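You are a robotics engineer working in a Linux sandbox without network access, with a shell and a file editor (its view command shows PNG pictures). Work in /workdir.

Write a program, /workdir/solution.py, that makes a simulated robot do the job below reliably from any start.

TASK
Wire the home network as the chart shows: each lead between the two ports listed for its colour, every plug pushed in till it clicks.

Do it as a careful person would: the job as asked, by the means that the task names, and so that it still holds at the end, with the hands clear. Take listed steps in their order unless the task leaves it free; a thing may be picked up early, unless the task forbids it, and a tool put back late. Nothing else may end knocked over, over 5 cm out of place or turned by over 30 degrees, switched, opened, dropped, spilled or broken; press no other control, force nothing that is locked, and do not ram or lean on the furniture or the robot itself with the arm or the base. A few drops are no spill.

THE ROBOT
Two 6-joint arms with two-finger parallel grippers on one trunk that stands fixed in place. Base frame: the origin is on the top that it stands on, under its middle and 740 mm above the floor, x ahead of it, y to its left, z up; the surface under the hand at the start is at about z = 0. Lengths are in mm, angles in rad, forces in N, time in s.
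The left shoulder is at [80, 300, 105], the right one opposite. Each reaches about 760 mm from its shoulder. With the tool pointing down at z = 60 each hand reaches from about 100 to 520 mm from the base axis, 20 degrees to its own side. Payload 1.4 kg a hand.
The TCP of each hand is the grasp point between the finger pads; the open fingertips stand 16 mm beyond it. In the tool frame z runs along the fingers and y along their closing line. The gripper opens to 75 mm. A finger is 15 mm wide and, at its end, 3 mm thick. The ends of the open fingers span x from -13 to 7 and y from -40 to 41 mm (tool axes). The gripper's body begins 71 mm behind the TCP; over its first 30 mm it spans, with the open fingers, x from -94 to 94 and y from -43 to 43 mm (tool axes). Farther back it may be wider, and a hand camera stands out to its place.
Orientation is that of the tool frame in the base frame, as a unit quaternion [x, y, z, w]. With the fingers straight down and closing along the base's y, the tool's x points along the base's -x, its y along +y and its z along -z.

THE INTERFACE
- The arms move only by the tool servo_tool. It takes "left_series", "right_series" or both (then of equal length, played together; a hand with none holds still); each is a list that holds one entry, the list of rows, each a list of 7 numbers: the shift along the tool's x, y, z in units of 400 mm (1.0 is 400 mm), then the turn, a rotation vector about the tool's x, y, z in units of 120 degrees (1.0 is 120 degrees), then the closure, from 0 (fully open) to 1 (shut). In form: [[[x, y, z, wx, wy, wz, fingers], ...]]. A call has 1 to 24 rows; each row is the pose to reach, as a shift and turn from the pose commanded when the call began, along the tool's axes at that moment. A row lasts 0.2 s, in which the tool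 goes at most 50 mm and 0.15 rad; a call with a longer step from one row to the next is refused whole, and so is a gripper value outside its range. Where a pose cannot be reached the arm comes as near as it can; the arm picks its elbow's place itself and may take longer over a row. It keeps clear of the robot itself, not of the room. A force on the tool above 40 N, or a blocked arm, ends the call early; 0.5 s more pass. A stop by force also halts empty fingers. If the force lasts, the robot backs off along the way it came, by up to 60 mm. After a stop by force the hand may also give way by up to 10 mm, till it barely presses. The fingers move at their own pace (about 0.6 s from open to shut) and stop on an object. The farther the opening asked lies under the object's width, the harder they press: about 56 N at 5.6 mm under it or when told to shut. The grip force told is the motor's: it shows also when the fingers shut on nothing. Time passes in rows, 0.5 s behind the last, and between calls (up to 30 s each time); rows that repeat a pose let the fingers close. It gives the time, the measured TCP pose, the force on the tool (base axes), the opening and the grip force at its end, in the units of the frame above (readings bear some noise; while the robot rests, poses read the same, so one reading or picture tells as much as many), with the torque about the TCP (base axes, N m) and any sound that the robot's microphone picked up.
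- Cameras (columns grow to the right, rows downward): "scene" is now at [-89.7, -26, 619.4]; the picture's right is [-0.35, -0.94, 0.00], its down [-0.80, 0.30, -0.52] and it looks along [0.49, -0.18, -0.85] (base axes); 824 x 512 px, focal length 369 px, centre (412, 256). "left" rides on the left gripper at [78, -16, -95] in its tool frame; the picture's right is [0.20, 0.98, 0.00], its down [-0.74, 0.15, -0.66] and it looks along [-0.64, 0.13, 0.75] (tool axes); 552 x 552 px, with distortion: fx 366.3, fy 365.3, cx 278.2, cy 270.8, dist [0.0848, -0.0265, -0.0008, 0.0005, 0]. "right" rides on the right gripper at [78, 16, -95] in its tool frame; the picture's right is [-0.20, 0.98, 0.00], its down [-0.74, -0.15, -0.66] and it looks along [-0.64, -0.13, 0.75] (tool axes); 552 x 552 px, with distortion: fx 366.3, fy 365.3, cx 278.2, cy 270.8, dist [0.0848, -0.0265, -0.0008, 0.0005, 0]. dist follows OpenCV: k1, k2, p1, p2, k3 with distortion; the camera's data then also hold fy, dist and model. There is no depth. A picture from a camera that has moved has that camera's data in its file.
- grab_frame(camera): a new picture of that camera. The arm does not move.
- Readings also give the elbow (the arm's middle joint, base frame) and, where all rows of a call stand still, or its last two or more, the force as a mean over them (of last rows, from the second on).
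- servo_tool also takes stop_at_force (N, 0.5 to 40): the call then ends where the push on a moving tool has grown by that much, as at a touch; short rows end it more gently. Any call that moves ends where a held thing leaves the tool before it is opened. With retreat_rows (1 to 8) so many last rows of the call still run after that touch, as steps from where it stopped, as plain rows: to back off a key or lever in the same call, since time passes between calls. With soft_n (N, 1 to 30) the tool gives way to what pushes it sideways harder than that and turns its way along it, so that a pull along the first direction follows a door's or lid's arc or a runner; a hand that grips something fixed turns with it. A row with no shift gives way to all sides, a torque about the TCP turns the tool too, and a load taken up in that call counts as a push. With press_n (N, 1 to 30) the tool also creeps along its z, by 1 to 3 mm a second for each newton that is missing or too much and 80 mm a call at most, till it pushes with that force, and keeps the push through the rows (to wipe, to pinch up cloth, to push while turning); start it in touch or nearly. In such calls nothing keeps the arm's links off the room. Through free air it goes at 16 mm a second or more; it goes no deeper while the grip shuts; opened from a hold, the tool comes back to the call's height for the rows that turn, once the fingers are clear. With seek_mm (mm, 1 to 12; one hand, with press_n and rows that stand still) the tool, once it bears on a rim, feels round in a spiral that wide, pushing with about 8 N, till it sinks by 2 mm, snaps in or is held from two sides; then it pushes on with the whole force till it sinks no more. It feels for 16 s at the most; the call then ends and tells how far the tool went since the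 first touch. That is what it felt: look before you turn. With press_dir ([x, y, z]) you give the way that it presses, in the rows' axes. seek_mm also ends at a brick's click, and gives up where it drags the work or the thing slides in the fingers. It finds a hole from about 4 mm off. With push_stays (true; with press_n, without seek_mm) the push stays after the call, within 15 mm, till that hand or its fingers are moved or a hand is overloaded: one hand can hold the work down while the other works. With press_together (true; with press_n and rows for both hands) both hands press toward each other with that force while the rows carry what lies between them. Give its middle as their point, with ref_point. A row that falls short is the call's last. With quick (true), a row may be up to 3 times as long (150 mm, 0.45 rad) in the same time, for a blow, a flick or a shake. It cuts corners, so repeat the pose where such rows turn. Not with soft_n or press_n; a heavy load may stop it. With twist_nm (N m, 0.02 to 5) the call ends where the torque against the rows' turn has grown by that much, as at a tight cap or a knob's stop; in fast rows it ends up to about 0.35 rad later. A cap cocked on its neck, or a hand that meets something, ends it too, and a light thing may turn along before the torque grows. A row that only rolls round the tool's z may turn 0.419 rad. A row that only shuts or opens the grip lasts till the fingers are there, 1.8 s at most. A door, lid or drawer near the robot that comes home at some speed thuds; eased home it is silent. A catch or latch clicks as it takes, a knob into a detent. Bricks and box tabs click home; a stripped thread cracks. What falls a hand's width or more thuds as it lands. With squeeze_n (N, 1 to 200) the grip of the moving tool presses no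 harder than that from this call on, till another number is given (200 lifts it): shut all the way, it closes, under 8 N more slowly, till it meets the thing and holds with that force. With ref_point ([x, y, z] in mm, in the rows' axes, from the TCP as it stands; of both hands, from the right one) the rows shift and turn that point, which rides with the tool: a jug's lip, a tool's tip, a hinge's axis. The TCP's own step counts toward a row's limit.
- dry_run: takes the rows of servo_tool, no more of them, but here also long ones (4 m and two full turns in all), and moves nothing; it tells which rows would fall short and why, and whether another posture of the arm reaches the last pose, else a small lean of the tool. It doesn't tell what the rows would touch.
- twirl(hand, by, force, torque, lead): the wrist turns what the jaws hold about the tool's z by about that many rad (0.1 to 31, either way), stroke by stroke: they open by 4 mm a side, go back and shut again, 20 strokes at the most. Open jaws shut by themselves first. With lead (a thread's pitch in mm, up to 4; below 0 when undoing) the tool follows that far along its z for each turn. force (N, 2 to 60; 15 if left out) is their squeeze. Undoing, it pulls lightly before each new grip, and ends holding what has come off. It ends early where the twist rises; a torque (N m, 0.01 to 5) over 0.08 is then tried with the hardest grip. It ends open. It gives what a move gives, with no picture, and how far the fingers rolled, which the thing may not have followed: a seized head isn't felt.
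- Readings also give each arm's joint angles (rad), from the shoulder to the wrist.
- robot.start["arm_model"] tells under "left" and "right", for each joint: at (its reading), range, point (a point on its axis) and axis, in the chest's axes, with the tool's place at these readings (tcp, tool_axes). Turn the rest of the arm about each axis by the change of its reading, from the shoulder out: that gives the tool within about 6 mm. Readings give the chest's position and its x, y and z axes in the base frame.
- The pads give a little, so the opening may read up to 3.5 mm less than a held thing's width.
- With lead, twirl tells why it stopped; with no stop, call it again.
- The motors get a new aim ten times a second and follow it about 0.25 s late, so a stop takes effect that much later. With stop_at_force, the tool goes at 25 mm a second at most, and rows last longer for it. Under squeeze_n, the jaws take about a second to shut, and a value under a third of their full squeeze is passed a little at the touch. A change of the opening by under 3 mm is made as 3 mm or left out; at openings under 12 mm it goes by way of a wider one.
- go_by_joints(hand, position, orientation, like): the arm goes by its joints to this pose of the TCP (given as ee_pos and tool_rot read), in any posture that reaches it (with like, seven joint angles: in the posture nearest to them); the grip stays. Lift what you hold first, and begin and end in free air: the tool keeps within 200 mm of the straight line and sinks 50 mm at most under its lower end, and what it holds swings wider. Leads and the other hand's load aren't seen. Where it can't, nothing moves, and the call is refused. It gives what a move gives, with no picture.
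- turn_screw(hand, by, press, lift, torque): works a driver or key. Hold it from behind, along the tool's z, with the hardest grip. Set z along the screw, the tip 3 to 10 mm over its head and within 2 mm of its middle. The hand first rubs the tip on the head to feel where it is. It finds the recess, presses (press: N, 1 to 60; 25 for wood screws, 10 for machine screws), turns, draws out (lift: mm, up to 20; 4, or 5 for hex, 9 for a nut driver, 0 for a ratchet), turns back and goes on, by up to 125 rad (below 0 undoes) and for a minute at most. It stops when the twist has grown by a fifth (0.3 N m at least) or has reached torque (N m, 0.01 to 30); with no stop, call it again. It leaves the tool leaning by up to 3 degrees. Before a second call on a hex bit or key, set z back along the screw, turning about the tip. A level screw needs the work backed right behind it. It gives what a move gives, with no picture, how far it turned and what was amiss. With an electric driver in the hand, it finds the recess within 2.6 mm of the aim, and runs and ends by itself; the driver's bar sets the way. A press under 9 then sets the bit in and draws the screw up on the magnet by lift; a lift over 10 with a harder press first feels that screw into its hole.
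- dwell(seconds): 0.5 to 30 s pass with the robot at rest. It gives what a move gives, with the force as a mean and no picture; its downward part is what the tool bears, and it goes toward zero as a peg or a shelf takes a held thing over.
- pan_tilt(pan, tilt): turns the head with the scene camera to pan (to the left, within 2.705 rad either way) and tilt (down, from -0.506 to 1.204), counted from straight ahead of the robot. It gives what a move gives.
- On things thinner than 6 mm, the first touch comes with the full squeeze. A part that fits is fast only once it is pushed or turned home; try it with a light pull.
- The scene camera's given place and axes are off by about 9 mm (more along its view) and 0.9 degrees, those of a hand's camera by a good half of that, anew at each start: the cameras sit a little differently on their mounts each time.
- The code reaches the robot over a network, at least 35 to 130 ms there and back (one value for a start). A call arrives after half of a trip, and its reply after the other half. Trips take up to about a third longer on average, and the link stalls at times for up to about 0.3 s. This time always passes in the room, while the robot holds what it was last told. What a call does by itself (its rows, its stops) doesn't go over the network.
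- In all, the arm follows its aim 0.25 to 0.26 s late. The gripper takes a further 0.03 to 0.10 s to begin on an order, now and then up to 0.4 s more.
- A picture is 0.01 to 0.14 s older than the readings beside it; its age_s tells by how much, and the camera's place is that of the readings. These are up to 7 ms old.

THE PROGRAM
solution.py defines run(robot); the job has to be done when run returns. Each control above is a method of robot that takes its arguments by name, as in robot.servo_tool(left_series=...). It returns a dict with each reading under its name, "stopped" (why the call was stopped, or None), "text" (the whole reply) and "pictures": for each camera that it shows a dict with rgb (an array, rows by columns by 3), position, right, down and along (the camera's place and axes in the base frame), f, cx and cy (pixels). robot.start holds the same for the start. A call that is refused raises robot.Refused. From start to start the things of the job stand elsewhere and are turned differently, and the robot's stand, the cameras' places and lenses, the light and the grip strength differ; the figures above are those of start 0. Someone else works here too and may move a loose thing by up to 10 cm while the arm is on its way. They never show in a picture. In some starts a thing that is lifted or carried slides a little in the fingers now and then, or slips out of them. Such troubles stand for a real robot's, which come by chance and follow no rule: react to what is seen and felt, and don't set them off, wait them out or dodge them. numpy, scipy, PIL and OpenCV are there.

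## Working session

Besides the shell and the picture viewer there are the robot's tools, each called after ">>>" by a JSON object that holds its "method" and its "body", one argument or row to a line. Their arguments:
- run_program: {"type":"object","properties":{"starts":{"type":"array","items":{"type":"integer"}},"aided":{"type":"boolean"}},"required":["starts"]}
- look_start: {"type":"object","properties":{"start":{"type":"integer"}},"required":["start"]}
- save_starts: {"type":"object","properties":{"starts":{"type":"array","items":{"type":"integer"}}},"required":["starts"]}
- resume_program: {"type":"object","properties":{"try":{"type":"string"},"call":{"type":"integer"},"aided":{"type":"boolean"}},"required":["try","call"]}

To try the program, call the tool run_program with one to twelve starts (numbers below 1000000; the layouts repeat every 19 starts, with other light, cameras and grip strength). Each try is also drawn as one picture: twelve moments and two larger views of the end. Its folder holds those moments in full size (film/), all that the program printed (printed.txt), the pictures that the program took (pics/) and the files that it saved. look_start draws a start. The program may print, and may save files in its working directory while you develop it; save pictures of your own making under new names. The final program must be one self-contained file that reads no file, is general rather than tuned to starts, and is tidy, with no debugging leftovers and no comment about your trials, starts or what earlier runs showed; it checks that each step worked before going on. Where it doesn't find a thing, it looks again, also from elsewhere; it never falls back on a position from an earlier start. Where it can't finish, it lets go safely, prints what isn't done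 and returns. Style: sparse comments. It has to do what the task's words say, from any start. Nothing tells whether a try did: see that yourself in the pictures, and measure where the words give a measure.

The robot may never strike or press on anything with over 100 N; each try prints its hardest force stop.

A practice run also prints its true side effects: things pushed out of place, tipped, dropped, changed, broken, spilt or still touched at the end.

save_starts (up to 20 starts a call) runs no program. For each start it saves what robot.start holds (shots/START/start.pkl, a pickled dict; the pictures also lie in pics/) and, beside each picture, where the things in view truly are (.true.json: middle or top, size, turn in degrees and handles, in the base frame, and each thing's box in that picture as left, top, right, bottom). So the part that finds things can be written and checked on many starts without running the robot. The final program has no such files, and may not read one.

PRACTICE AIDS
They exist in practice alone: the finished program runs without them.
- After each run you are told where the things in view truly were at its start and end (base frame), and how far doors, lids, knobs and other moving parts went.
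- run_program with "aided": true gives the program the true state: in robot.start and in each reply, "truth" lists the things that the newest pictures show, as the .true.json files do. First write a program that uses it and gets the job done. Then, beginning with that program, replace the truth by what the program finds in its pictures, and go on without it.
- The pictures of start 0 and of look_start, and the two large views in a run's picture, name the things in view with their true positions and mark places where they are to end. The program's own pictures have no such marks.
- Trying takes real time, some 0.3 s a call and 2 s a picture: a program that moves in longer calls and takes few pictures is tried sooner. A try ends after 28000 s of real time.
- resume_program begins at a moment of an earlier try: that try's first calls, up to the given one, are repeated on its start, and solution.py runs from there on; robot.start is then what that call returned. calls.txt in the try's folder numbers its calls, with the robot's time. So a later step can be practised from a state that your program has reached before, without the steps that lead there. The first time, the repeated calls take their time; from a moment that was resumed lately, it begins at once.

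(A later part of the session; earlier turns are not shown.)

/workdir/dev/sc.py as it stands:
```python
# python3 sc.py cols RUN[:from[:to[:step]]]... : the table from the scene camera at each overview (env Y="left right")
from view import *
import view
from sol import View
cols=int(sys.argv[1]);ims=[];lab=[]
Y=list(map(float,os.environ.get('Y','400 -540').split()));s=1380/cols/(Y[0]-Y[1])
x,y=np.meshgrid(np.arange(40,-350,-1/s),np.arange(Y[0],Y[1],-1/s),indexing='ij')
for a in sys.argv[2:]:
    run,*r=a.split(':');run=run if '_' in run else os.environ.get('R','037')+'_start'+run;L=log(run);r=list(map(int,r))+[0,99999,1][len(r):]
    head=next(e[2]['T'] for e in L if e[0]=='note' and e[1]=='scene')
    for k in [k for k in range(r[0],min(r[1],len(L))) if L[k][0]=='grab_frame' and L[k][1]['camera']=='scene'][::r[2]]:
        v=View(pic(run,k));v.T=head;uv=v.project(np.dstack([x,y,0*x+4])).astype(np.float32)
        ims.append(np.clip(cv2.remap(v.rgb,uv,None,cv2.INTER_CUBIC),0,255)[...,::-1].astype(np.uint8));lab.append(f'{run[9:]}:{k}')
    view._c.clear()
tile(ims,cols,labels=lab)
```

```bash
cd /workdir; for s in 76 82 83 88; do echo "== $s"; python3 dev/su.py 041_start$s 0 60; done
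```

```text
== 76
ok 148 gre>lay gre>lay pur>sw7 pur>paC blu>lay gre>paB gre>sw3 pin>sw6 pin>paE
653 teal R <-122 -426 6|-2 -2> at6 shallow w13.5@4 > sw8.*
ok 706 tea>lay bla>baUSB
816 black R <-50 -338 2|43 1> w15.6 > seUSB,,.,... push*
879 teal R <-187 -327 7|-89 -2> w13.8 > seLAN,,.,... push*
948 blue R <-182 -6 6|2 -1> at1 room3.1 w13.8 > paD*
ok 997 blu>sw5 ora>paA
1121 orange R <-91 40 6|63 -1> room-1.2 w17.4 BEAR17.4 w13.5@8 > sw4,,,.,,.,,.,... push*
ok 1212 yel>lay
1248 yellow L <-158 208 4|43 0> at6 shallow w13.5@4 lay<-112 156 6|0 0>
ok 1293 red>moLAN red>fiWAN yel>fiLAN
1440 yellow L <-80 47 4|-58 -3> w13.8 > sw1,,.* short:sw6=1.56 short:sw3=1.87
== 82
ok 189 gre>lay pin>lay pur>sw7 pur>paC blu>lay gre>paB gre>sw3
894 pink L <-142 -271 16|-2 -8> shallow L w13.9@11 > sw6,,.,... push*
ok 974 pin>paE tea>sw8 tea>lay
1270 black R <-89 -352 4|27 0> room1.2 w15.6 > baUSB !!plug_in:has shifted betw lay<-92 -380 4|0 0>
ok 1336 bla>baUSB bla>seUSB
1503 teal R <-136 -324 4|-74 -2> h22 w13.7 > seLAN,,.,... push*
1571 blue R <-186 -19 6|-0 -2> room2.5 w13.9 > paD.*
1624 blue L <-177 -42 2|85 -2> light h-25 w13.9 INV
1648 blue L <-177 -42 2|85 -2> light h-25 w13.9 INV roll<-217 -64 34|-15 0>
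1683 blue L <-174 -109 10|7 -2> w17.5 BEAR17.7 w17.3@6 BEAR13.9 > sw5.*
ok 1751 ora>paA
1800 orange L <-90 47 2|62 -3> room-0.8 w13.9 > sw4.*
ok 1858 yel>lay yel>lay
1941 red L <-24 190 8|9 -4> w13.7 > moLAN,,,..*
ok 2004 red>fiWAN
2052 yellow L <-120 262 4|34 -0> at6 shallow w13.5@3 > fiLAN.*
2101 yellow L <-85 44 4|-59 -2> w13.7 > sw1* short:paE=1.73 short:paB=1.67 short:paA=1.55 short:sw8=1.90 short:sw3=1.63
== 83
ok 177 gre>lay pin>lay pur>sw7
340 purple R <-5 -104 6|2 -3> room-0.8 L L L w0.0@12 w0.0@12 w0.0@12 w0.2@12 !!pick:grip missed
397 purple R <-0 -98 6|4 -3> h22 !!fingers:no room for fing
405 purple L <-0 -98 6|4 -3> !!fingers:no room for fing
411 purple FETCH <-0 -98 6|4 -3> w3.8 lay<-92 -264 6|-55 0>
ok 449 pur>lay pur>paC blu>lay gre>paB gre>sw3
717 pink R <-126 -252 5|19 -2> at8 room3.0 w13.7 > sw6*
763 pink R <-174 -218 3|-100 -3> light h25 at6 shallow w13.9@4 INV
796 pink R <-174 -218 3|-100 -3> light h25 at6 shallow w13.9 INV roll<-90 -213 44|-15 0>
840 pink R <-84 -210 1|-70 6> room0.2 COV w13.9 > paE..*
908 teal R <-108 -418 2|21 0> at6 shallow w13.7@5 > sw8.*
ok 960 tea>lay bla>baUSB
1072 black R <-31 -353 1|34 -0> w15.8 > seUSB,,,.,... push*
1138 teal R <-183 -330 5|-88 -2> h22 w13.7 > seLAN,,*
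1212 blue R <-159 -6 9|-21 -1> at6 shallow w13.4@14 > paD.*
ok 1329 blu>sw5
1388 orange R <-116 48 6|-29 -1> h22 at-1 room-0.4 w14.3 > paA.*
ok 1448 ora>sw4 yel>lay yel>lay
1591 red L <-121 155 7|76 -2> h-22 room-2.0 w13.7 > moLAN,,*
1650 red L <-88 -28 2|-73 8> room-1.2 COV L L L w14.9@11 BEAR0.0 w0.4@13 w0.0@13 w0.2@12 !!pick:grip missed
1711 red L <-101 -26 4|-93 6> h22 room-1.7 COV w13.9@6 STOP !!plug_end:slipped
ok 1758 red>lay red>fiWAN yel>fiLAN
1899 yellow L <-70 48 5|-54 -2> w13.9 > sw1* short:seLAN=2.22 short:paB=1.67 short:sw7=1.71 short:sw6=2.29
== 88
ok 158 gre>lay gre>lay pur>sw7 pur>paC blu>lay gre>paB gre>lay gre>sw3 pin>sw6
699 pink R <-104 -219 3|-31 3> room-0.8 L w16.0 BEAR16.2 w16.8@9 BEAR16.8 w16.0@10 BEAR16.0 w16.8@7 BEAR17.1 SIDE flank2 flank-0.60
769 pink R <-104 -219 3|-31 3> light at6 shallow w16.8@6 BEAR16.8 w16.8@10 BEAR16.8 w16.8@6 BEAR16.8 w16.2@4 BEAR16.8 SIDE roll<-130 -262 50|-15 0>
837 pink R <-114 -218 3|-24 5> COV w14.0 > paE,, !!plug_in:missed its port lay<-116 -304 6|-70 0>
ok 903 pin>paE
953 teal R <-6 -456 5|-35 -2> at6 shallow w13.7@6 > sw8.*
ok 1005 tea>lay tea>lay
1098 black R <-130 -353 4|-6 1> room2.6 w15.7 > baUSB,,.,,,,,,,, !!plug_in:missed its port lay<-108 -384 4|0 0>
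ok 1184 bla>baUSB
1272 black R <-130 -256 4|67 0> h22 at6 shallow COV w18.2 w15.7@9 > seUSB,,,.,,,.,... push.... push.... !!plug_in:no click lay<-188 -292 4|100 0>
1405 black R <-175 -300 1|94 2> h-22 w15.7 > seUSB,,,,.*
1475 teal R <-247 -366 10|-124 -0> light h25 w13.7 INV
1499 teal R <-247 -366 10|-124 -0> light h25 w13.7 roll<-188 -349 30|-30 0>
1534 teal R <-148 -346 4|-77 2> w13.7 > seLAN,,.*
1669 blue R <-171 11 17|0 -8> w14.0@7 > paD,,.,,.,,.,,.,,.,,.,,.,,., !!plug_in:missed its port lay<-164 -28 6|0 0>
1962 blue R <-170 -23 18|8 -8> h22 room-2.0 w13.7@13 > paD*
ok 2023 blu>sw5
2087 orange L <-27 58 6|-22 -1> !!fingers:no room for fing
2095 orange L <-27 58 6|-22 -1> !!fingers:no room for fing
2100 orange FETCH <-27 58 6|-22 -1> w3.9 lay<-164 68 6|0 0>
ok 2207 ora>paA ora>sw4 yel>lay red>moLAN red>fiWAN
2473 yellow L <-83 158 6|32 -1> at12 w13.7 > fiLAN,,.,... push*
2531 yellow L <-68 117 4|-60 2> w16.5 BEAR16.2 w15.1@8 BEAR13.7 > sw1* short:sw7=1.90
```

```bash
cd /workdir && for s in 77 91; do echo "== $s"; python3 dev/su.py 041_start$s 0 60; done; cd dev; R=041 Y="200 -480" python3 sc.py 4 77:100:900:1
```

```text
== 77
ok 187 gre>lay
236 green L <-98 -74 5|-13 -3> at6 shallow w13.7@5 lay<-224 -104 6|0 0>
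ok 292 pin>lay pin>lay pur>sw7 pur>paC blu>lay blu>lay
845 green R <-161 -258 -0|-52 5> room1.2 w13.9 > paB !!plug_in:has shifted betw lay<-160 -64 6|0 0> [next CROSSED]
914 green L <-143 -165 10|-3 2> at6 shallow w17.2@10 BEAR11.8 SIDE flank2 flank0.76
978 green R <-143 -165 10|-3 2> light at12 w16.6 BEAR16.6 w12.6@9 SIDE roll<-145 -73 48|15 0>
1037 green R <-155 -70 5|40 0> h22 at6 shallow w14.8@6 BEAR11.1 SIDE flank2 flank2
1105 green R <-155 -70 5|40 0> light at12 w17.4 BEAR17.4 w17.9@10 BEAR17.0 w12.3@12 SIDE roll<-185 -63 31|45 0>
1214 green R <-184 -84 6|30 0> at6 shallow w15.3@8 STOP BEAR0.0 !!pick:grip missed
1293 green L <-185 -95 6|51 0> h-22 at6 shallow w15.7@9 BEAR12.0 SIDE flank-0.37 flank0.25
1361 green L <-185 -95 6|51 0> light h-25 at6 shallow w11.6@8 SIDE roll<-231 -112 44|-30 0> [next CROSSED]
1413 green L <-218 -150 7|-31 -7> light at6 shallow w14.6@5 RETAKE<-180 -76 6|0 0> w17.0 BEAR17.0 w17.9@10 BEAR17.9 w11.6@8 flank2 flank2
1509 green L <-180 -76 6|0 0> light at6 shallow w15.7@10 BEAR14.0 roll<-183 -27 36|-30 0>
1566 green R <-178 -58 3|-2 -2> h-22 at6 shallow w11.4@5 SIDE flank1.60 flank2
1630 green L <-178 -58 3|-2 -2> light at6 shallow w14.0@6 roll<-179 -10 37|-30 0>
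1750 green R <-169 -44 7|-1 -4> h22 at6 shallow w11.6@5 SIDE flank2 flank0.28
1815 green R <-169 -44 7|-1 -4> light at6 shallow w11.7@3 SIDE roll<-161 -82 43|15 0>
1931 green R <-158 -69 5|16 -1> h22 at6 shallow w15.3 BEAR11.7 SIDE flank2 flank2
1997 green R <-158 -69 5|16 -1> light at5 w16.4 BEAR14.6 INV roll<-141 -127 30|15 0>
2047 green L <-171 -96 5|39 1> h-22 at6 shallow w12.0@5 SIDE flank2 flank2
2111 green R <-171 -96 5|39 1> light room4.0 w11.4@7 SIDE roll<-128 -157 30|0 0> [next CROSSED]
2243 green R <-125 -201 6|-13 0> h22 at6 shallow w12.3 SIDE flank2 flank2
2308 green R <-125 -201 6|-13 0> light at6 shallow w12.9@7 SIDE roll<-124 -196 36|0 0>
2361 green L <-114 -167 0|26 1> h-22 at6 shallow w12.2@10 SIDE flank0.35 flank1.64
2431 green R <-114 -167 0|26 1> light at6 shallow w16.6@6 BEAR16.6 w11.3@7 SIDE roll<-153 -70 30|60 0>
2680 green L <-137 -87 16|43 -19> h-22 at6 shallow w11.7@18 SIDE flank2 flank0.70 !!turn_over:no room to roll 
2879 green R <-150 -89 20|36 -10> h-22 at6 shallow w6.4@12 w14.4@8 STOP !!pick:grip missed
2928 green L <-136 -80 5|35 -2> h-22 at6 shallow w11.4@9 SIDE lay<-180 -76 6|0 0>
3046 green L <-289 -216 2|-120 -0> light h25 !!descend:fingers met some
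ok 3078 pin>sw6
3135 pink L <-154 -201 6|-107 5> at6 shallow w13.5@14 lay<-144 -268 6|-70 0>
3169 pink R <-151 -236 -1|-110 8> light h25 at12 w13.8 RETAKE<-128 -288 6|-70 0> w0.0 !!retake:grip missed
3224 pink L <-131 -242 6|-105 -1> h22 room-1.7 COV L w13.7@9 lay<-132 -288 6|-70 0>
3272 pink R <-139 -242 6|-110 -0> light h25 at12 room3.2 w13.7 RETAKE<-160 -284 6|-70 0> w0.0 !!retake:grip missed
3323 pink FETCH <-156 -234 2|-110 1> w4.0 lay<-160 -284 6|-70 0>
3351 pink R <-134 -222 -4|-91 5> light h25 at5 w13.5@12 RETAKE<-148 -304 6|-70 0> w0.0 !!retake:grip missed
3413 pink R <-149 -229 0|-90 6> light h25 shallow w13.7@4 INV
3435 pink R <-149 -229 0|-90 6> light h25 at6 shallow w13.7@4 roll<-127 -207 30|0 0>
3534 pink R <-115 -221 -6|-67 2> light at1 w17.9 BEAR17.9 w17.8@8 STOP BEAR11.4 !!pick:grip missed
3640 pink R <-129 -220 6|-70 0> light at1 w13.9 RETAKE<-148 -304 6|-70 0> w0.0 !!retake:grip missed
3704 pink R <-147 -242 -2|-85 12> light h25 at12 w13.8 lay<-148 -304 6|-70 0>
3746 pink R <-140 -228 0|-80 10> light h25 at6 shallow w13.8 RETAKE<-108 -288 6|-70 0> w10.7 !!hover:is not there
3815 pink FETCH <-116 -249 -1|-74 12> w3.0
== 91
ok 187 gre>lay pur>sw7
375 purple R <-32 -206 4|-31 -2> w13.8 > paC,,.*
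ok 443 blu>lay blu>lay
556 green R <-116 -75 7|-7 -3> w11.7 SIDE flank2 flank-0.77
621 green R <-116 -75 7|-7 -3> light at1 w11.7 SIDE roll<-120 -65 53|0 0>
675 green R <-98 -82 0|-9 -1> at6 shallow w11.2@6 SIDE flank2 flank-0.84
739 green R <-98 -82 0|-9 -1> light at6 shallow w11.7 SIDE roll<-204 -112 41|0 0>
796 green R <-122 -75 6|7 -5> w11.2@6 SIDE flank2 flank-0.74
862 green R <-122 -75 6|7 -5> light w11.7 SIDE roll<-196 -127 33|0 0>
919 green L <-148 -69 4|10 -5> at12 w11.7 SIDE flank2 flank-0.79
984 green R <-148 -69 4|10 -5> light at5 w11.7 SIDE roll<-196 -122 32|15 0>
1138 green L <-170 -59 4|28 -5> room-0.8 w11.7 SIDE flank2 flank-0.81
1203 green R <-170 -59 4|28 -5> light room0.7 w11.7 SIDE roll<-198 -129 33|15 0>
1263 green L <-179 -73 2|26 -1> at-1 w11.7 SIDE flank2 flank-0.71
1327 green R <-179 -73 2|26 -1> light at-1 w11.7 SIDE roll<-151 -142 42|-15 0>
1378 green R <-135 -142 4|-23 -0> at6 shallow w12.0@4 SIDE flank2 flank-0.88
1444 green R <-135 -142 4|-23 -0> light at6 shallow w11.7@4 SIDE roll<-179 -217 36|-15 0>
1491 green R <-156 -201 8|-38 -1> at6 shallow w11.7@4 SIDE flank2 flank-0.15
1554 green R <-156 -201 8|-38 -1> light at6 shallow w11.7@4 SIDE roll<-192 -224 32|-15 0>
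1601 green R <-152 -207 7|-40 -3> at6 shallow w14.8@4 BEAR12.0 SIDE flank2 flank-0.69
1669 green R <-152 -207 7|-40 -3> light at6 shallow w11.7@4 SIDE roll<-192 -224 33|-15 0>
1716 green R <-153 -206 8|-39 -4> at6 shallow w11.2 SIDE flank2 flank-0.72
1780 green R <-153 -206 8|-39 -4> light at6 shallow w11.7@5 SIDE roll<-192 -224 31|-15 0>
1827 green R <-148 -202 5|-32 1> at6 shallow w11.4@4 SIDE flank2 flank0.13
1892 green R <-148 -202 5|-32 1> light at6 shallow w13.8@5 SIDE roll<-160 -239 36|-30 -0>
1941 green R <-134 -213 4|-31 -3> at6 shallow w15.1@5 BEAR11.4 SIDE flank1.35 flank-0.55
2007 green R <-134 -213 4|-31 -3> light w11.7 SIDE roll<-160 -240 36|-30 0>
2056 green R <-145 -233 2|-51 -0> at6 shallow w11.7@4 SIDE flank-0.92
2102 green R <-145 -233 2|-51 -0> light at6 shallow w11.7@5 SIDE roll<-192 -224 35|-15 -0>
2151 green R <-143 -176 3|-11 1> at6 shallow w11.7@4 SIDE flank2 flank-0.85
2213 green R <-143 -176 3|-11 1> light at6 shallow w11.4@4 SIDE roll<-156 -237 33|-15 0>
2261 green R <-137 -206 4|-20 -2> at6 shallow w11.2@4 SIDE flank2 flank0.04
2323 green R <-137 -206 4|-20 -2> light at6 shallow w15.6@4 BEAR13.8 SIDE roll<-148 -286 39|-15 0>
2378 green R <-132 -271 7|-25 -1> at6 shallow w11.7@3 SIDE flank2 flank-0.20
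2440 green R <-132 -271 7|-25 -1> light at6 shallow w11.7@3 SIDE roll<-173 -338 33|-30 -0>
2498 green R <-114 -169 3|47 -2> w13.8 INV lay<-216 -76 6|0 0>
ok 2586 pin>sw6
2633 pink R <-61 -253 5|-51 -3> at-1 room1.2 w13.5 > paE,,,,,,,,, !!plug_in:missed its port lay<-192 -268 6|-85 0>
2716 pink R <-133 -288 4|-80 -2> h22 at6 shallow w13.5@4 > paE,,.,,.,,.,,.,,.,,.,,.,,., !!plug_in:missed its port lay<-124 -266 6|-85 0> short:paE=3.23 MEND paE push*
2837 teal R <-165 -463 11|-6 -9> at-1 room0.2 L w13.5 > sw8.*
2945 black R <-140 -360 2|-14 2> at12 shallow COV w15.6@4 > baUSB,,.,... push*
3037 black R <-80 -287 4|53 -3> room-1.2 COV w15.6 > seUSB,,.,... push*
3142 teal R <-20 -457 6|-93 0> !!fingers:no room for fing
3174 teal R <-20 -457 6|-93 0> !!fingers:no room for fing
3202 teal FETCH <-20 -457 6|-93 0> !!pinch:cord is not ther
3267 teal R <-21 -458 6|-93 0> h22 !!fingers:no room for fing
3287 teal R <-21 -458 6|-93 0> h22 !!hover:is not there
3357 teal R <-20 -457 6|-92 0> light !!fingers:no room for fing
3418 teal FETCH <-20 -457 6|-92 0> !!pinch:cord is not ther
3620 teal R <-22 -457 7|-88 1> light !!fingers:no room for fing
3662 teal R <-22 -457 7|-88 1> light !!fingers:no room for fing
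3679 teal FETCH <-22 -457 7|-88 1> !!pinch:cord is not ther
3875 teal FETCH <-22 -457 7|-89 1> !!pinch:cord is not ther
3891 teal R <-23 -454 8|-92 2> !!fingers:no room for fing
```

View /workdir/v/m.png

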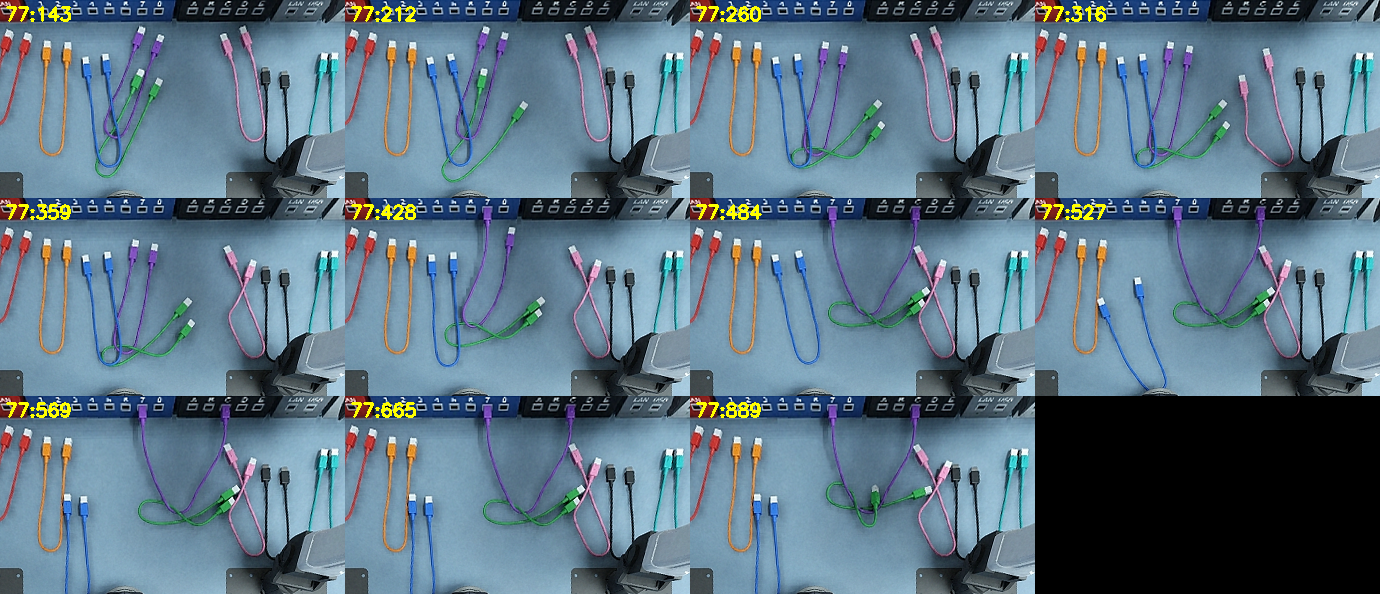

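```bash
cd /workdir && for s in 78 79 84; do echo "== $s"; python3 dev/su.py 041_start$s 0 45|cut -c1-170; done; cd dev; R=041 Y="200 -520" python3 sc.py 4 91:100:930:1 91:2490:3210:2
```

```text
== 78
157 green R <-90 -108 5|2 -1> at6 shallow w13.4@4 lay<-208 -124 6|0 0>
ok 210 blu>lay pur>sw7 pur>paC gre>paB gre>sw3 pin>sw6 pin>paE tea>sw8 tea>lay bla>baUSB bla>seUSB
800 teal R <-137 -321 6|-75 -2> w13.6 > seLAN,,.,,.,,.,,.,,.,,.,,.,,., !!plug_in:missed its port lay<-160 -320 6|-70 0>
ok 899 tea>seLAN blu>paD
1002 blue R <-204 -115 2|114 2> at6 shallow w13.6@5 > sw5*
ok 1062 ora>paA
1121 orange L <-52 98 5|57 -1> shallow room3.1 w18.0@5 BEAR15.6 w13.4@11 > sw4,,., STOP. push !!push_home:arm was stopped short:sw4=7.27 MEND sw4 push*
ok 1205 yel>lay yel>lay
1302 red L <-114 141 2|80 -1> at5 room1.5 w11.6 SIDE flank2
1351 red L <-114 141 2|80 -1> light room2.1 w11.6 SIDE roll<-36 95 36|-45 -0>
1398 red L <-34 139 5|16 3> at12 w11.6 SIDE flank2 flank-0.61
1462 red L <-34 139 5|16 3> light w12.0 SIDE roll<-126 58 36|-45 0>
1561 red L <-98 141 6|30 0> room-1.2 w11.6 SIDE flank1.58 flank-0.76
1625 red L <-98 141 6|30 0> light at6 shallow w11.6@6 SIDE roll<-64 98 39|-30 0>
1675 red L <-60 120 4|6 1> w11.8 SIDE flank1.13 flank-0.61
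1737 red L <-60 120 4|6 1> light w11.8 SIDE roll<-54 58 39|-45 0>
1785 red L <-38 129 3|6 2> w11.8 SIDE flank0.72 flank-0.79
1838 red L <-38 129 3|6 2> light w11.8 SIDE roll<-122 54 39|-45 0>
1938 red L <-97 140 6|28 -0> room-1.3 w12.0 SIDE flank2 flank-0.58
2002 red L <-97 140 6|28 -0> light at12 room1.6 COV w11.6@3 SIDE roll<-60 74 35|-30 -0>
2053 red L <-57 106 3|-8 4> w11.8 SIDE flank0.58 flank-0.74
2116 red L <-57 106 3|-8 4> light w11.8 SIDE roll<-146 47 34|-45 0>
2168 red L <-99 116 -0|19 5> at12 w11.8 SIDE flank1.23 flank-0.80
2223 red L <-99 116 -0|19 5> light at8 w11.8 SIDE roll<-81 61 38|-45 0>
2274 red L <-58 128 2|4 2> w11.8 SIDE flank0.88 flank-0.80
2337 red L <-58 128 2|4 2> light w11.8 SIDE roll<-130 35 34|-45 -0>
2513 red L <-118 133 6|30 0> room-1.2 COV w11.8@8 SIDE flank-0.59 flank-0.76
2638 red L <-118 133 6|30 0> light at8 room0.2 w11.6@6 SIDE roll<-84 78 30|-30 0>
2751 red L <-62 120 2|2 2> w11.8 SIDE flank1.05 flank-0.71
2813 red L <-62 120 2|2 2> light w11.8 SIDE roll<-138 44 37|-45 0> STOP !!roll:arm was stopped
2910 red L <-117 122 20|27 -15> h22 at12 room0.1 COV w11.6 SIDE flank2 flank-0.65
2978 red L <-117 122 20|27 -15> light at8 w12.0 SIDE roll<-152 11 30|-60 0>
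3330 red L <-151 -5 30|-57 -6> h22 at6 shallow w0.0@8 w0.0@5 w0.0 !!pick:grip missed
3381 red L <-196 12 12|-99 -5> h-22 w11.6 SIDE flank2
3429 red L <-196 12 12|-99 -5> light w11.6 SIDE roll<-92 79 35|15 0>
3537 red L <-102 109 29|20 -11> h22 w15.4 BEAR15.2 w7.0@12 w6.0@6 w14.4 INV
3584 red L <-102 109 29|20 -11> light w16.6@6 BEAR16.6 w16.4@10 BEAR12.0 SIDE roll<-186 37 30|0 0>
== 79
ok 168 gre>lay gre>lay
270 pink R <-140 -228 5|-8 -0> at6 shallow w13.7@5 lay<-196 -236 6|0 0>
ok 321 pur>sw7 pur>paC
437 blue R <-16 -41 7|-18 -3> room3.5 w13.7 lay<-184 8 6|0 0>
ok 609 gre>paB gre>sw3
731 pink R <-176 -239 7|-5 0> room0.7 w13.7 > sw6*
ok 781 pin>paE tea>sw8
891 teal R <-130 -404 7|-83 -2> at12 w16.2 BEAR13.8 lay<-184 -316 6|-85 0>
ok 948 bla>baUSB
1028 black R <-58 -333 2|47 1> w15.5 > seUSB,,.,... push*
1091 teal R <-182 -316 7|-87 -2> w13.8 > seLAN,,.,... push*
1261 blue R <-178 9 16|1 -8> w13.9@6 > paD,,.,,.,,.,,.,,.,,.,,.,,., !!plug_in:missed its port lay<-184 44 6|0 0>
1391 blue R <-180 46 11|8 -7> h22 room-2.0 w13.9@9 > paD,,,.,,.,,.,,.,,.,,.,,., !!plug_in:missed its port lay<-200 -8 6|0 0>
1645 blue R <-204 -6 15|7 -8> h22 room-2.0 w14.0@8 > paD,,.,,.,,.,,.,,.,,.,,.,,., !!plug_in:missed its port lay<-200 28 6|0 0>
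1890 blue R <-207 30 14|6 -8> h-22 at8 w13.9@7 > paD,,.,,.,,.,,.,,.,,.,,.,,., !!plug_in:missed its port lay<-176 20 6|0 0>
2156 blue R <-176 20 14|8 -7> h-22 at5 w13.9@6 > paD,,.,,.,,.,,.,,.,,.,,.,,., !!plug_in:missed its port lay<-184 52 6|0 0>
2405 blue R <-183 54 12|9 -5> light w13.9@7 INV
2432 blue L <-183 54 12|9 -5> light w13.9 INV roll<-192 146 35|15 0>
2494 blue R <-183 134 8|8 -1> at-1 room2.6 w13.8 > paD*
2548 blue R <-174 -91 -1|102 -4> light h-25 at6 shallow w13.9@6 INV !!turn_over:no room to roll 
2589 blue R <-182 -95 9|103 3> at6 shallow w13.7@9 > sw5*
2648 orange L <-24 76 6|-16 -2> at5 room3.0 w13.7 INV lay<-164 100 6|0 0>
2689 orange R <-160 67 5|1 -4> w13.8 INV
2712 orange L <-160 67 5|1 -4> light COV w13.8 INV roll<-177 154 37|15 0>
2832 orange L <-166 154 6|16 0> at-1 COV w12.0 SIDE flank-0.79 flank2
2894 orange L <-166 154 6|16 0> light at-1 COV w11.4 SIDE roll<-166 154 36|15 0> (thud)
2955 orange L <-154 155 5|7 -1> at1 room1.2 COV w13.9 > sw4.*
ok 3016 ora>paA yel>lay
3119 yellow L <-111 230 5|26 -0> at6 shallow w13.3@5 lay<-140 140 6|0 0>
ok 3168 red>moLAN red>fiWAN yel>fiLAN
3320 yellow L <-66 53 5|-50 -2> w13.9 > sw1* short:paE=1.78 short:paB=1.51 short:sw8=1.52 short:fiLAN=1.69
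== 84
260 green R <-107 -131 4|-32 -1> at6 shallow w13.5@5 lay<-224 -108 6|0 0>
ok 312 pur>sw7 pur>paC
429 blue L <-6 -28 5|-25 -2> at6 shallow w13.4@6 lay<-200 68 6|0 0>
532 blue L <-124 -107 2|-56 9> at12 room0.2 w13.8 INV lay<-232 56 6|0 0>
662 green R <-209 -136 5|-40 -2> w13.8 > paB,,.*
ok 722 gre>sw3 pin>sw6
827 pink R <-5 -312 7|-23 -3> at9 shallow w13.5@5 > paE,,,.,... push*
993 teal R <-107 -348 7|-91 8> at6 shallow room0.7 L L L w13.4@12 > sw8.*
ok 1063 tea>lay
1529 black R <-126 -236 4|-31 7> at9 shallow L L L w3.4@11 w4.0@10 w3.3@10 w3.9@8 !!pick:grip missed
1791 black R <-136 -253 1|-42 0> h22 at6 shallow w0.0@6 w0.0@4 w0.0@4 w0.0 !!pick:grip missed
2415 black R <-120 -224 2|-15 2> h22 room-0.4 w0.0@8 w15.7 STOP !!move_plug:slipped lay<-96 -400 4|0 0>
3053 black R <-169 -192 10|148 10> light h-25 !!hover:is not there
3688 black FETCH <-168 -192 11|151 1> L w0.0@12 !!pinch:grip missed
4142 black R <-135 -167 4|39 -0> light h25 at6 shallow COV w7.4@8 !!pick:grip missed
4744 black R <-144 -201 4|18 0> light h25 at-1 COV w0.0@14 w25.3@11 w0.0@16 w0.0@14 !!pick:grip missed
5356 black R <-165 -191 4|153 0> light at6 shallow L L L w8.2@14 !!pick:grip missed
6022 black R <-117 -208 4|1 2> shallow room3.5 COV L L L w0.0@9 w15.4@7 > baUSB,,.,,., STOP. push !!push_home:arm was stopped short:baUSB=2.60 MEND baUSB push*
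6187 black R <-85 -359 -0|84 1> light w15.8 RETAKE<-148 -288 4|85 0> w0.0 !!retake:grip missed
6232 black R <-83 -351 0|79 0> light h25 w15.7 RETAKE<-148 -288 4|85 0> w0.0 !!retake:grip missed
6321 black R <-104 -350 1|87 2> light h-25 w15.7 lay<-148 -288 4|85 0>
6410 black R <-105 -348 1|88 0> light h-25 w15.7 RETAKE<-188 -292 4|100 0> w0.0 !!retake:grip missed
6519 black FETCH <-150 -342 2|103 -0> w4.0 lay<-188 -292 4|100 0>
6588 black R <-139 -344 1|98 -0> light w15.7 RETAKE<-132 -304 4|85 0> w15.6 > seUSB !!plug_in:has shifted betw lay<-132 -304 4|85 0>
ok 6660 bla>seUSB
6709 teal R <-83 -318 0|-73 6> at12 shallow room1.8 w13.6@5 > seLAN*
6824 blue R <-114 -76 8|-2 6> at6 shallow COV w11.6@6 SIDE flank2 flank-0.28
6889 blue R <-114 -76 8|-2 6> light at6 shallow COV w11.7 SIDE roll<-200 -175 50|0 0>
6979 blue R <-198 -183 5|-29 -1> at6 shallow COV w11.6@7 SIDE flank2 flank-0.78
7045 blue R <-198 -183 5|-29 -1> light COV w11.7 SIDE roll<-225 -225 39|0 0>
7282 blue L <-226 -216 2|-28 -1> at6 shallow w11.4@5 SIDE flank1.59 flank-0.83
7346 blue R <-226 -216 2|-28 -1> light at6 shallow w11.9@4 SIDE roll<-238 -262 38|0 0> STOP !!roll:arm was stopped
7450 blue L <-211 -250 6|-11 0> w11.8 SIDE flank2 flank-0.90
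7516 blue R <-211 -250 6|-11 0> light at5 w11.8 SIDE roll<-224 -302 30|-15 0>
7789 blue R <-219 -297 4|-21 -0> h22 at5 w11.4 SIDE flank1.62
7840 blue R <-219 -297 4|-21 -0> light w11.9 SIDE roll<-199 -278 35|-15 0>
7958 blue R <-199 -286 8|-26 -2> h22 !!hover:is not there
8038 blue R <-219 -245 6|-7 0> h22 at6 shallow w11.8@3 SIDE flank2 flank-0.77
8102 blue R <-219 -245 6|-7 0> light at12 w11.9 SIDE roll<-225 -303 30|-15 0>
```

View /workdir/v/m.png

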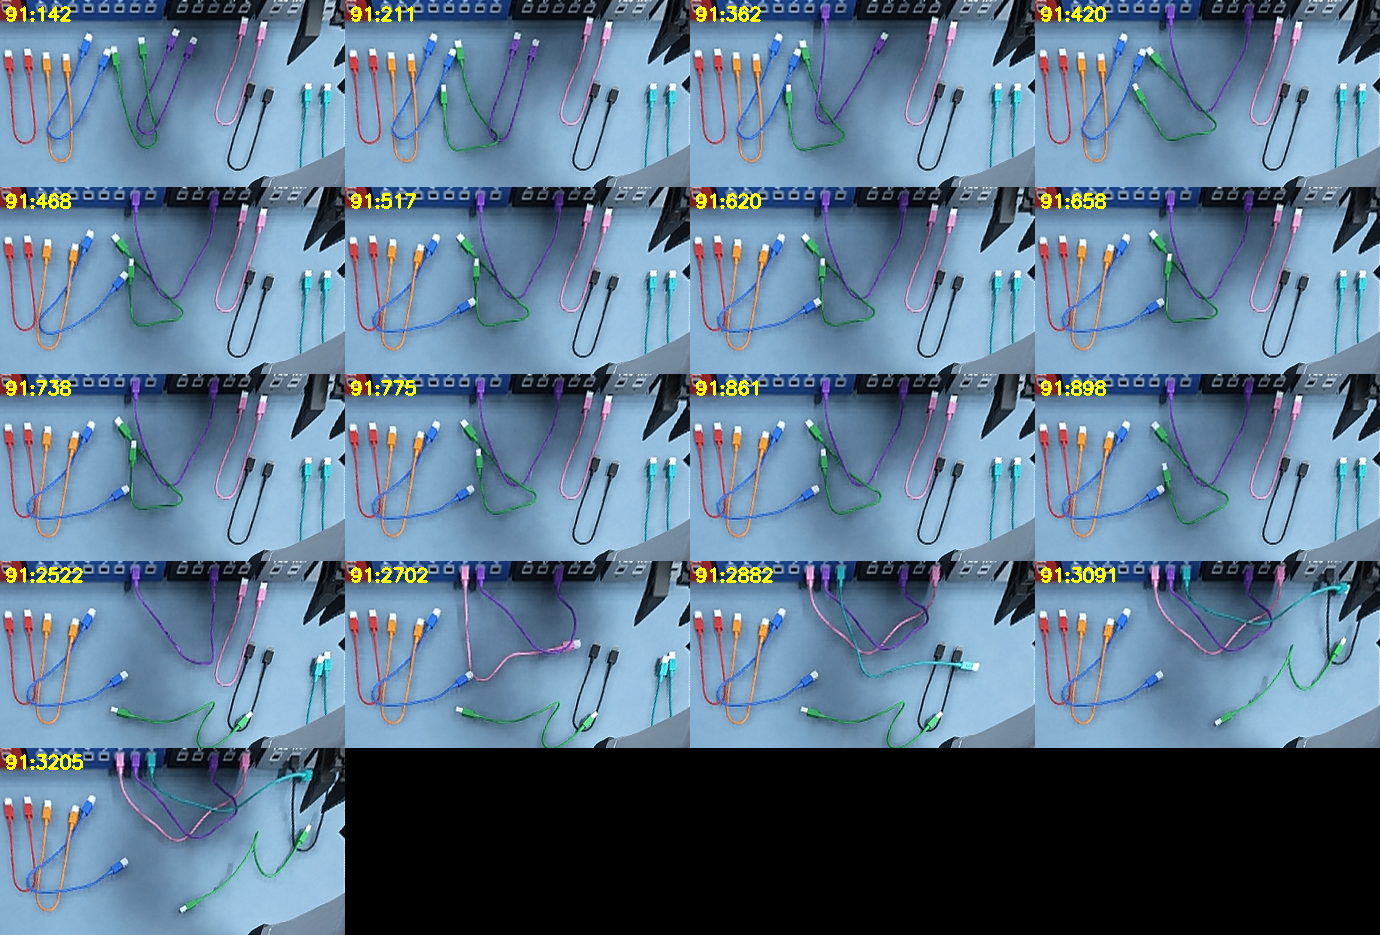

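```bash
cd /workdir && for s in 86 89 90; do echo "== $s"; python3 dev/su.py 041_start$s 0 32|cut -c1-150; done; cd dev; R=041 Y="340 -280" python3 sc.py 4 78:1170:1500:1 84:230:660:1 90:100:700:1
```

```text
== 86
ok 192 gre>lay
321 purple R <-96 -143 4|30 -1> w13.8 > sw7,,...*
ok 382 pur>paC
546 green R <-192 -66 3|-9 -1> shallow w13.8@3 > paB !!plug_in:has shifted betw lay<-188 -100 6|0 0>
710 green R <-186 -105 20|-3 0> h22 w13.8 > paB,,.,,.,,.,,.,,.,,.,,.,,., !!plug_in:missed its port lay<-200 -136 6|0 0>
951 green R <-194 -147 6|-13 1> h22 at5 w13.8@-4 > paB,,.,... push*
1182 green FETCH  w3.8 lay<-132 4 6|70 0>
1766 green R <-2 -234 8|-13 -1> h-22 !!fingers:no room for fing
1783 green R <-2 -234 8|-13 -1> h-22 !!fingers:no room for fing
1797 green FETCH <-2 -234 8|-13 -1> w3.8 lay<-172 8 6|85 0>
1835 green R <-186 -4 5|116 1> h-22 at5 COV w16.5 BEAR16.5 w17.8@8 BEAR11.9 SIDE lay<-92 -16 6|55 0>
1893 green R <-47 -336 3|-61 0> h-22 at12 shallow w11.6@6 SIDE flank2
1941 green R <-47 -336 3|-61 0> light at6 shallow L w11.9@5 SIDE roll<-92 -250 40|30 -0>
2002 green R <-47 -304 5|-18 2> h-22 room-1.7 w11.9 SIDE flank-0.47 flank2
2065 green R <-47 -304 5|-18 2> light w11.6 SIDE roll<-94 -242 33|30 -0>
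2121 green R <-8 -251 5|3 -2> h-22 !!fingers:no room for fing
2138 green R <-8 -251 5|3 -2> h-22 !!fingers:no room for fing
2152 green FETCH <-8 -251 5|3 -2> w3.8 lay<-192 -4 6|85 0>
2188 green R <-189 -33 6|126 3> h-22 at12 shallow room3.8 w13.8@10 INV
2221 green R <-189 -33 6|126 3> light at8 w13.8 roll<-155 -45 52|15 0>
2275 green R <-149 -24 6|46 5> h22 room-2.0 w11.9@9 STOP !!pick:grip missed
2313 green L <-146 -23 -1|45 6> h-22 room-1.1 w14.3@-4 > sw3 !!plug_in:has shifted betw lay<-108 0 6|55 0>
2383 green L <-92 -9 2|24 1> h-22 at12 w13.8 > sw3,,,.,... push*
2525 pink R <-6 -289 7|13 -3> room-0.8 L w13.8 > sw6.*
2597 pink R <-25 -290 5|-46 -1> at12 room3.7 w13.8 > paE,,.,,.,,.,,.,... push*
2676 teal R <-23 -404 6|-2 -3> w13.8 > sw8,,..*
ok 2733 tea>lay
2851 black R <-115 -307 2|14 3> room1.2 w15.4 STOP !!plug_end:slipped
2900 black R <-96 -366 3|-1 3> h22 w15.4 > baUSB !!plug_in:has shifted betw lay<-108 -384 4|0 0>
2952 black R <-105 -381 3|4 2> h-22 w6.5 !!pick:grip missed
2992 black R <-94 -390 1|-11 1> light w15.9 RETAKE<-100 -360 4|0 0> w15.4 > baUSB !!plug_in:has shifted betw lay<-100 -360 4|0 0>
3062 black R <-98 -359 4|4 2> light h25 at-1 w15.7 RETAKE<-84 -376 4|0 0> w15.4 > baUSB.*
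== 89
178 green R <-75 -68 4|1 -3> at6 shallow w13.5@6 lay<-240 0 6|0 0>
ok 230 pin>lay pur>sw7 pur>paC blu>lay
491 green R <-90 -68 3|41 0> at5 room-0.8 L w13.5@4 > paB*
550 green R <-227 53 7|97 -2> at12 COV w13.9 > sw3,,,.,... push*
ok 622 pin>sw6 pin>paE tea>sw8
870 black R <-93 -369 -0|-17 1> at12 room2.6 COV w15.8 > baUSB,,,,.*
973 black R <-85 -325 1|58 -1> w15.5 > seUSB,,,.*
1029 teal R <-18 -346 3|-36 -3> !!fingers:no room for fing
1037 teal R <-18 -346 3|-36 -3> !!fingers:no room for fing
1042 teal FETCH <-18 -346 3|-36 -3> w4.0 lay<-180 -328 6|-85 0>
1071 teal R <-177 -328 3|-79 -2> w13.9 > seLAN,,.,... push*
1212 blue R <-132 107 11|92 -0> room-0.8 L L L w0.0@11 w0.7@9 w0.0@9 w0.0@9 !!pick:grip missed
1276 blue R <-124 118 8|94 2> h22 at5 room2.3 w13.9 > paD,.*
1351 blue R <-77 23 1|95 3> h22 at8 COV w17.2 BEAR17.2 w17.5@9 BEAR13.9 > sw5 !!plug_in:has shifted betw lay<-232 -48 6|100 0> MEND sw5 push !!push_ho
1448 blue R <-158 1 2|92 -2> light w17.8 BEAR17.8 w17.5@9 BEAR11.2 SIDE flank2 flank2
1524 blue R <-158 1 2|92 -2> light w17.5 BEAR17.5 w17.2@8 BEAR11.9 SIDE roll<-86 0 39|60 0>
1900 blue L <-83 -9 6|52 -1> h-22 room-2.0 w11.9 SIDE flank-0.77 flank2
1969 blue R <-83 -9 6|52 -1> light at-1 room0.7 w11.6 SIDE roll<-162 -42 30|60 0>
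2142 blue R <-63 -40 6|25 0> h22 room-1.7 w12.5@7 SIDE flank-0.80 flank2
2241 blue L <-63 -40 6|25 0> light room3.1 w11.9 SIDE roll<-88 11 36|15 0>
2293 blue R <-112 -30 9|18 -1> h22 at-1 w20.5 w3.3@12 w3.3@8 w5.9@4 !!pick:grip missed
2339 blue L <-110 -28 6|23 -1> h-22 w18.8 w16.2@10 BEAR15.8 w17.5@6 BEAR13.9 > sw5,,,,,,,,,.,... push.... push.... !!plug_in:no click lay<-188 -44 6|1
2484 blue L <-80 -54 6|2 -1> light COV w16.5 BEAR16.5 w14.2@8 INV
2513 blue R <-80 -54 6|2 -1> light COV w16.5 BEAR16.2 w13.9@8 roll<-177 -215 35|15 0>
2561 blue L <-150 -120 8|-39 -3> light at6 shallow w16.2@10 STOP BEAR0.0 !!pick:grip missed
2590 blue R <-142 -114 6|-51 -1> light h25 at6 shallow w13.9@4 RETAKE<-204 -60 6|85 0> STOP !!retake:arm was stopped
2625 blue R <-176 -92 6|49 -3> at6 shallow w13.5@6 INV lay<-248 -64 6|100 0>
ok 2656 blu>sw5 ora>paA
2769 orange L <-87 35 5|62 -2> room-0.8 L w13.9 > sw4*
ok 2840 yel>lay yel>lay
2935 red L <-22 175 2|-1 2> w11.9 SIDE flank-0.41 flank2
2988 red L <-22 175 2|-1 2> light w11.9 SIDE roll<-73 187 37|30 0>
== 90
ok 156 gre>lay pur>sw7
279 purple R <-133 -220 6|-47 -2> w13.7 > paC,,.*
ok 342 blu>lay blu>lay
445 green R <-183 -90 6|4 -1> at1 room3.1 w13.7 > paB*
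501 green L <-174 -39 7|85 -1> light h-25 w13.7 INV
525 green R <-174 -39 7|85 -1> light w13.7 INV roll<-167 -43 36|60 0>
564 green L <-146 -40 5|80 2> light h-25 w13.7 INV
591 green R <-146 -40 5|80 2> light w13.7 INV roll<-193 -35 36|60 0>
631 green L <-163 -33 6|84 2> light h-25 w13.7 INV
654 green R <-163 -33 6|84 2> light w13.7 INV roll<-153 -36 51|15 0>
701 green L <-170 -8 6|67 -2> h-22 at-1 room2.7 w13.7 > sw3*
ok 760 pin>sw6
810 pink R <-22 -287 4|-40 -0> at6 shallow w13.4@6 > paE*
861 teal R <-165 -427 6|-13 -1> at6 shallow w13.7@6 > sw8*
908 black R <-51 -390 4|-18 1> w15.4 > baUSB,,,.,... push.... push.... !!plug_in:no click (pop) lay<-108 -384 4|0 0>
1001 black R <-100 -390 4|-7 2> h22 at-1 w15.4 > baUSB !!plug_in:has shifted betw lay<-92 -408 4|0 0>
1056 black R <-86 -409 3|-2 1> h-22 w15.7 > baUSB !!plug_in:has shifted betw lay<-72 -396 4|0 0>
1113 black R <-60 -394 4|4 0> light w15.4@3 RETAKE<-56 -412 4|0 0> w15.7 > baUSB.*
1226 black R <-40 -358 2|39 1> light L !!descend:fingers met some
1268 black R <-40 -358 2|38 1> light h25 L L L w0.0@15 w0.0@10 w15.4@9 RETAKE<-136 -296 4|85 0> w15.4 > seUSB*
1345 teal R <-170 -359 7|-89 -2> w13.7 > seLAN,,.,... push*
ok 1413 blu>paD
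1461 blue R <-141 10 6|79 -1> at6 shallow w13.4@7 > sw5*
1522 orange R <-134 96 1|86 3> room3.1 w11.8 SIDE flank2
1575 orange L <-134 96 1|86 3> light w11.8 SIDE roll<-50 67 54|-60 0>
1703 orange R <-54 148 3|28 -2> h22 w11.2@10 SIDE flank2 flank-0.69
1773 orange L <-54 148 3|28 -2> light w11.8 SIDE roll<-68 71 52|-60 0>
1833 orange L <-49 151 4|26 -1> COV w11.8 SIDE lay<-200 176 6|0 0> (thud)
ok 1941 ora>lay
2098 orange L <-101 -64 16|-111 6> at12 shallow room1.1 L w13.7@10 lay<-116 88 6|0 0>
2152 orange L <-196 290 4|32 1> at6 shallow w13.7@5 > sw4,,,.,... push !!push_home:slipped
2368 orange L <-14 6 5|-33 6> h22 at8 room-2.0 w11.8 SIDE flank-0.26 flank0.46
```

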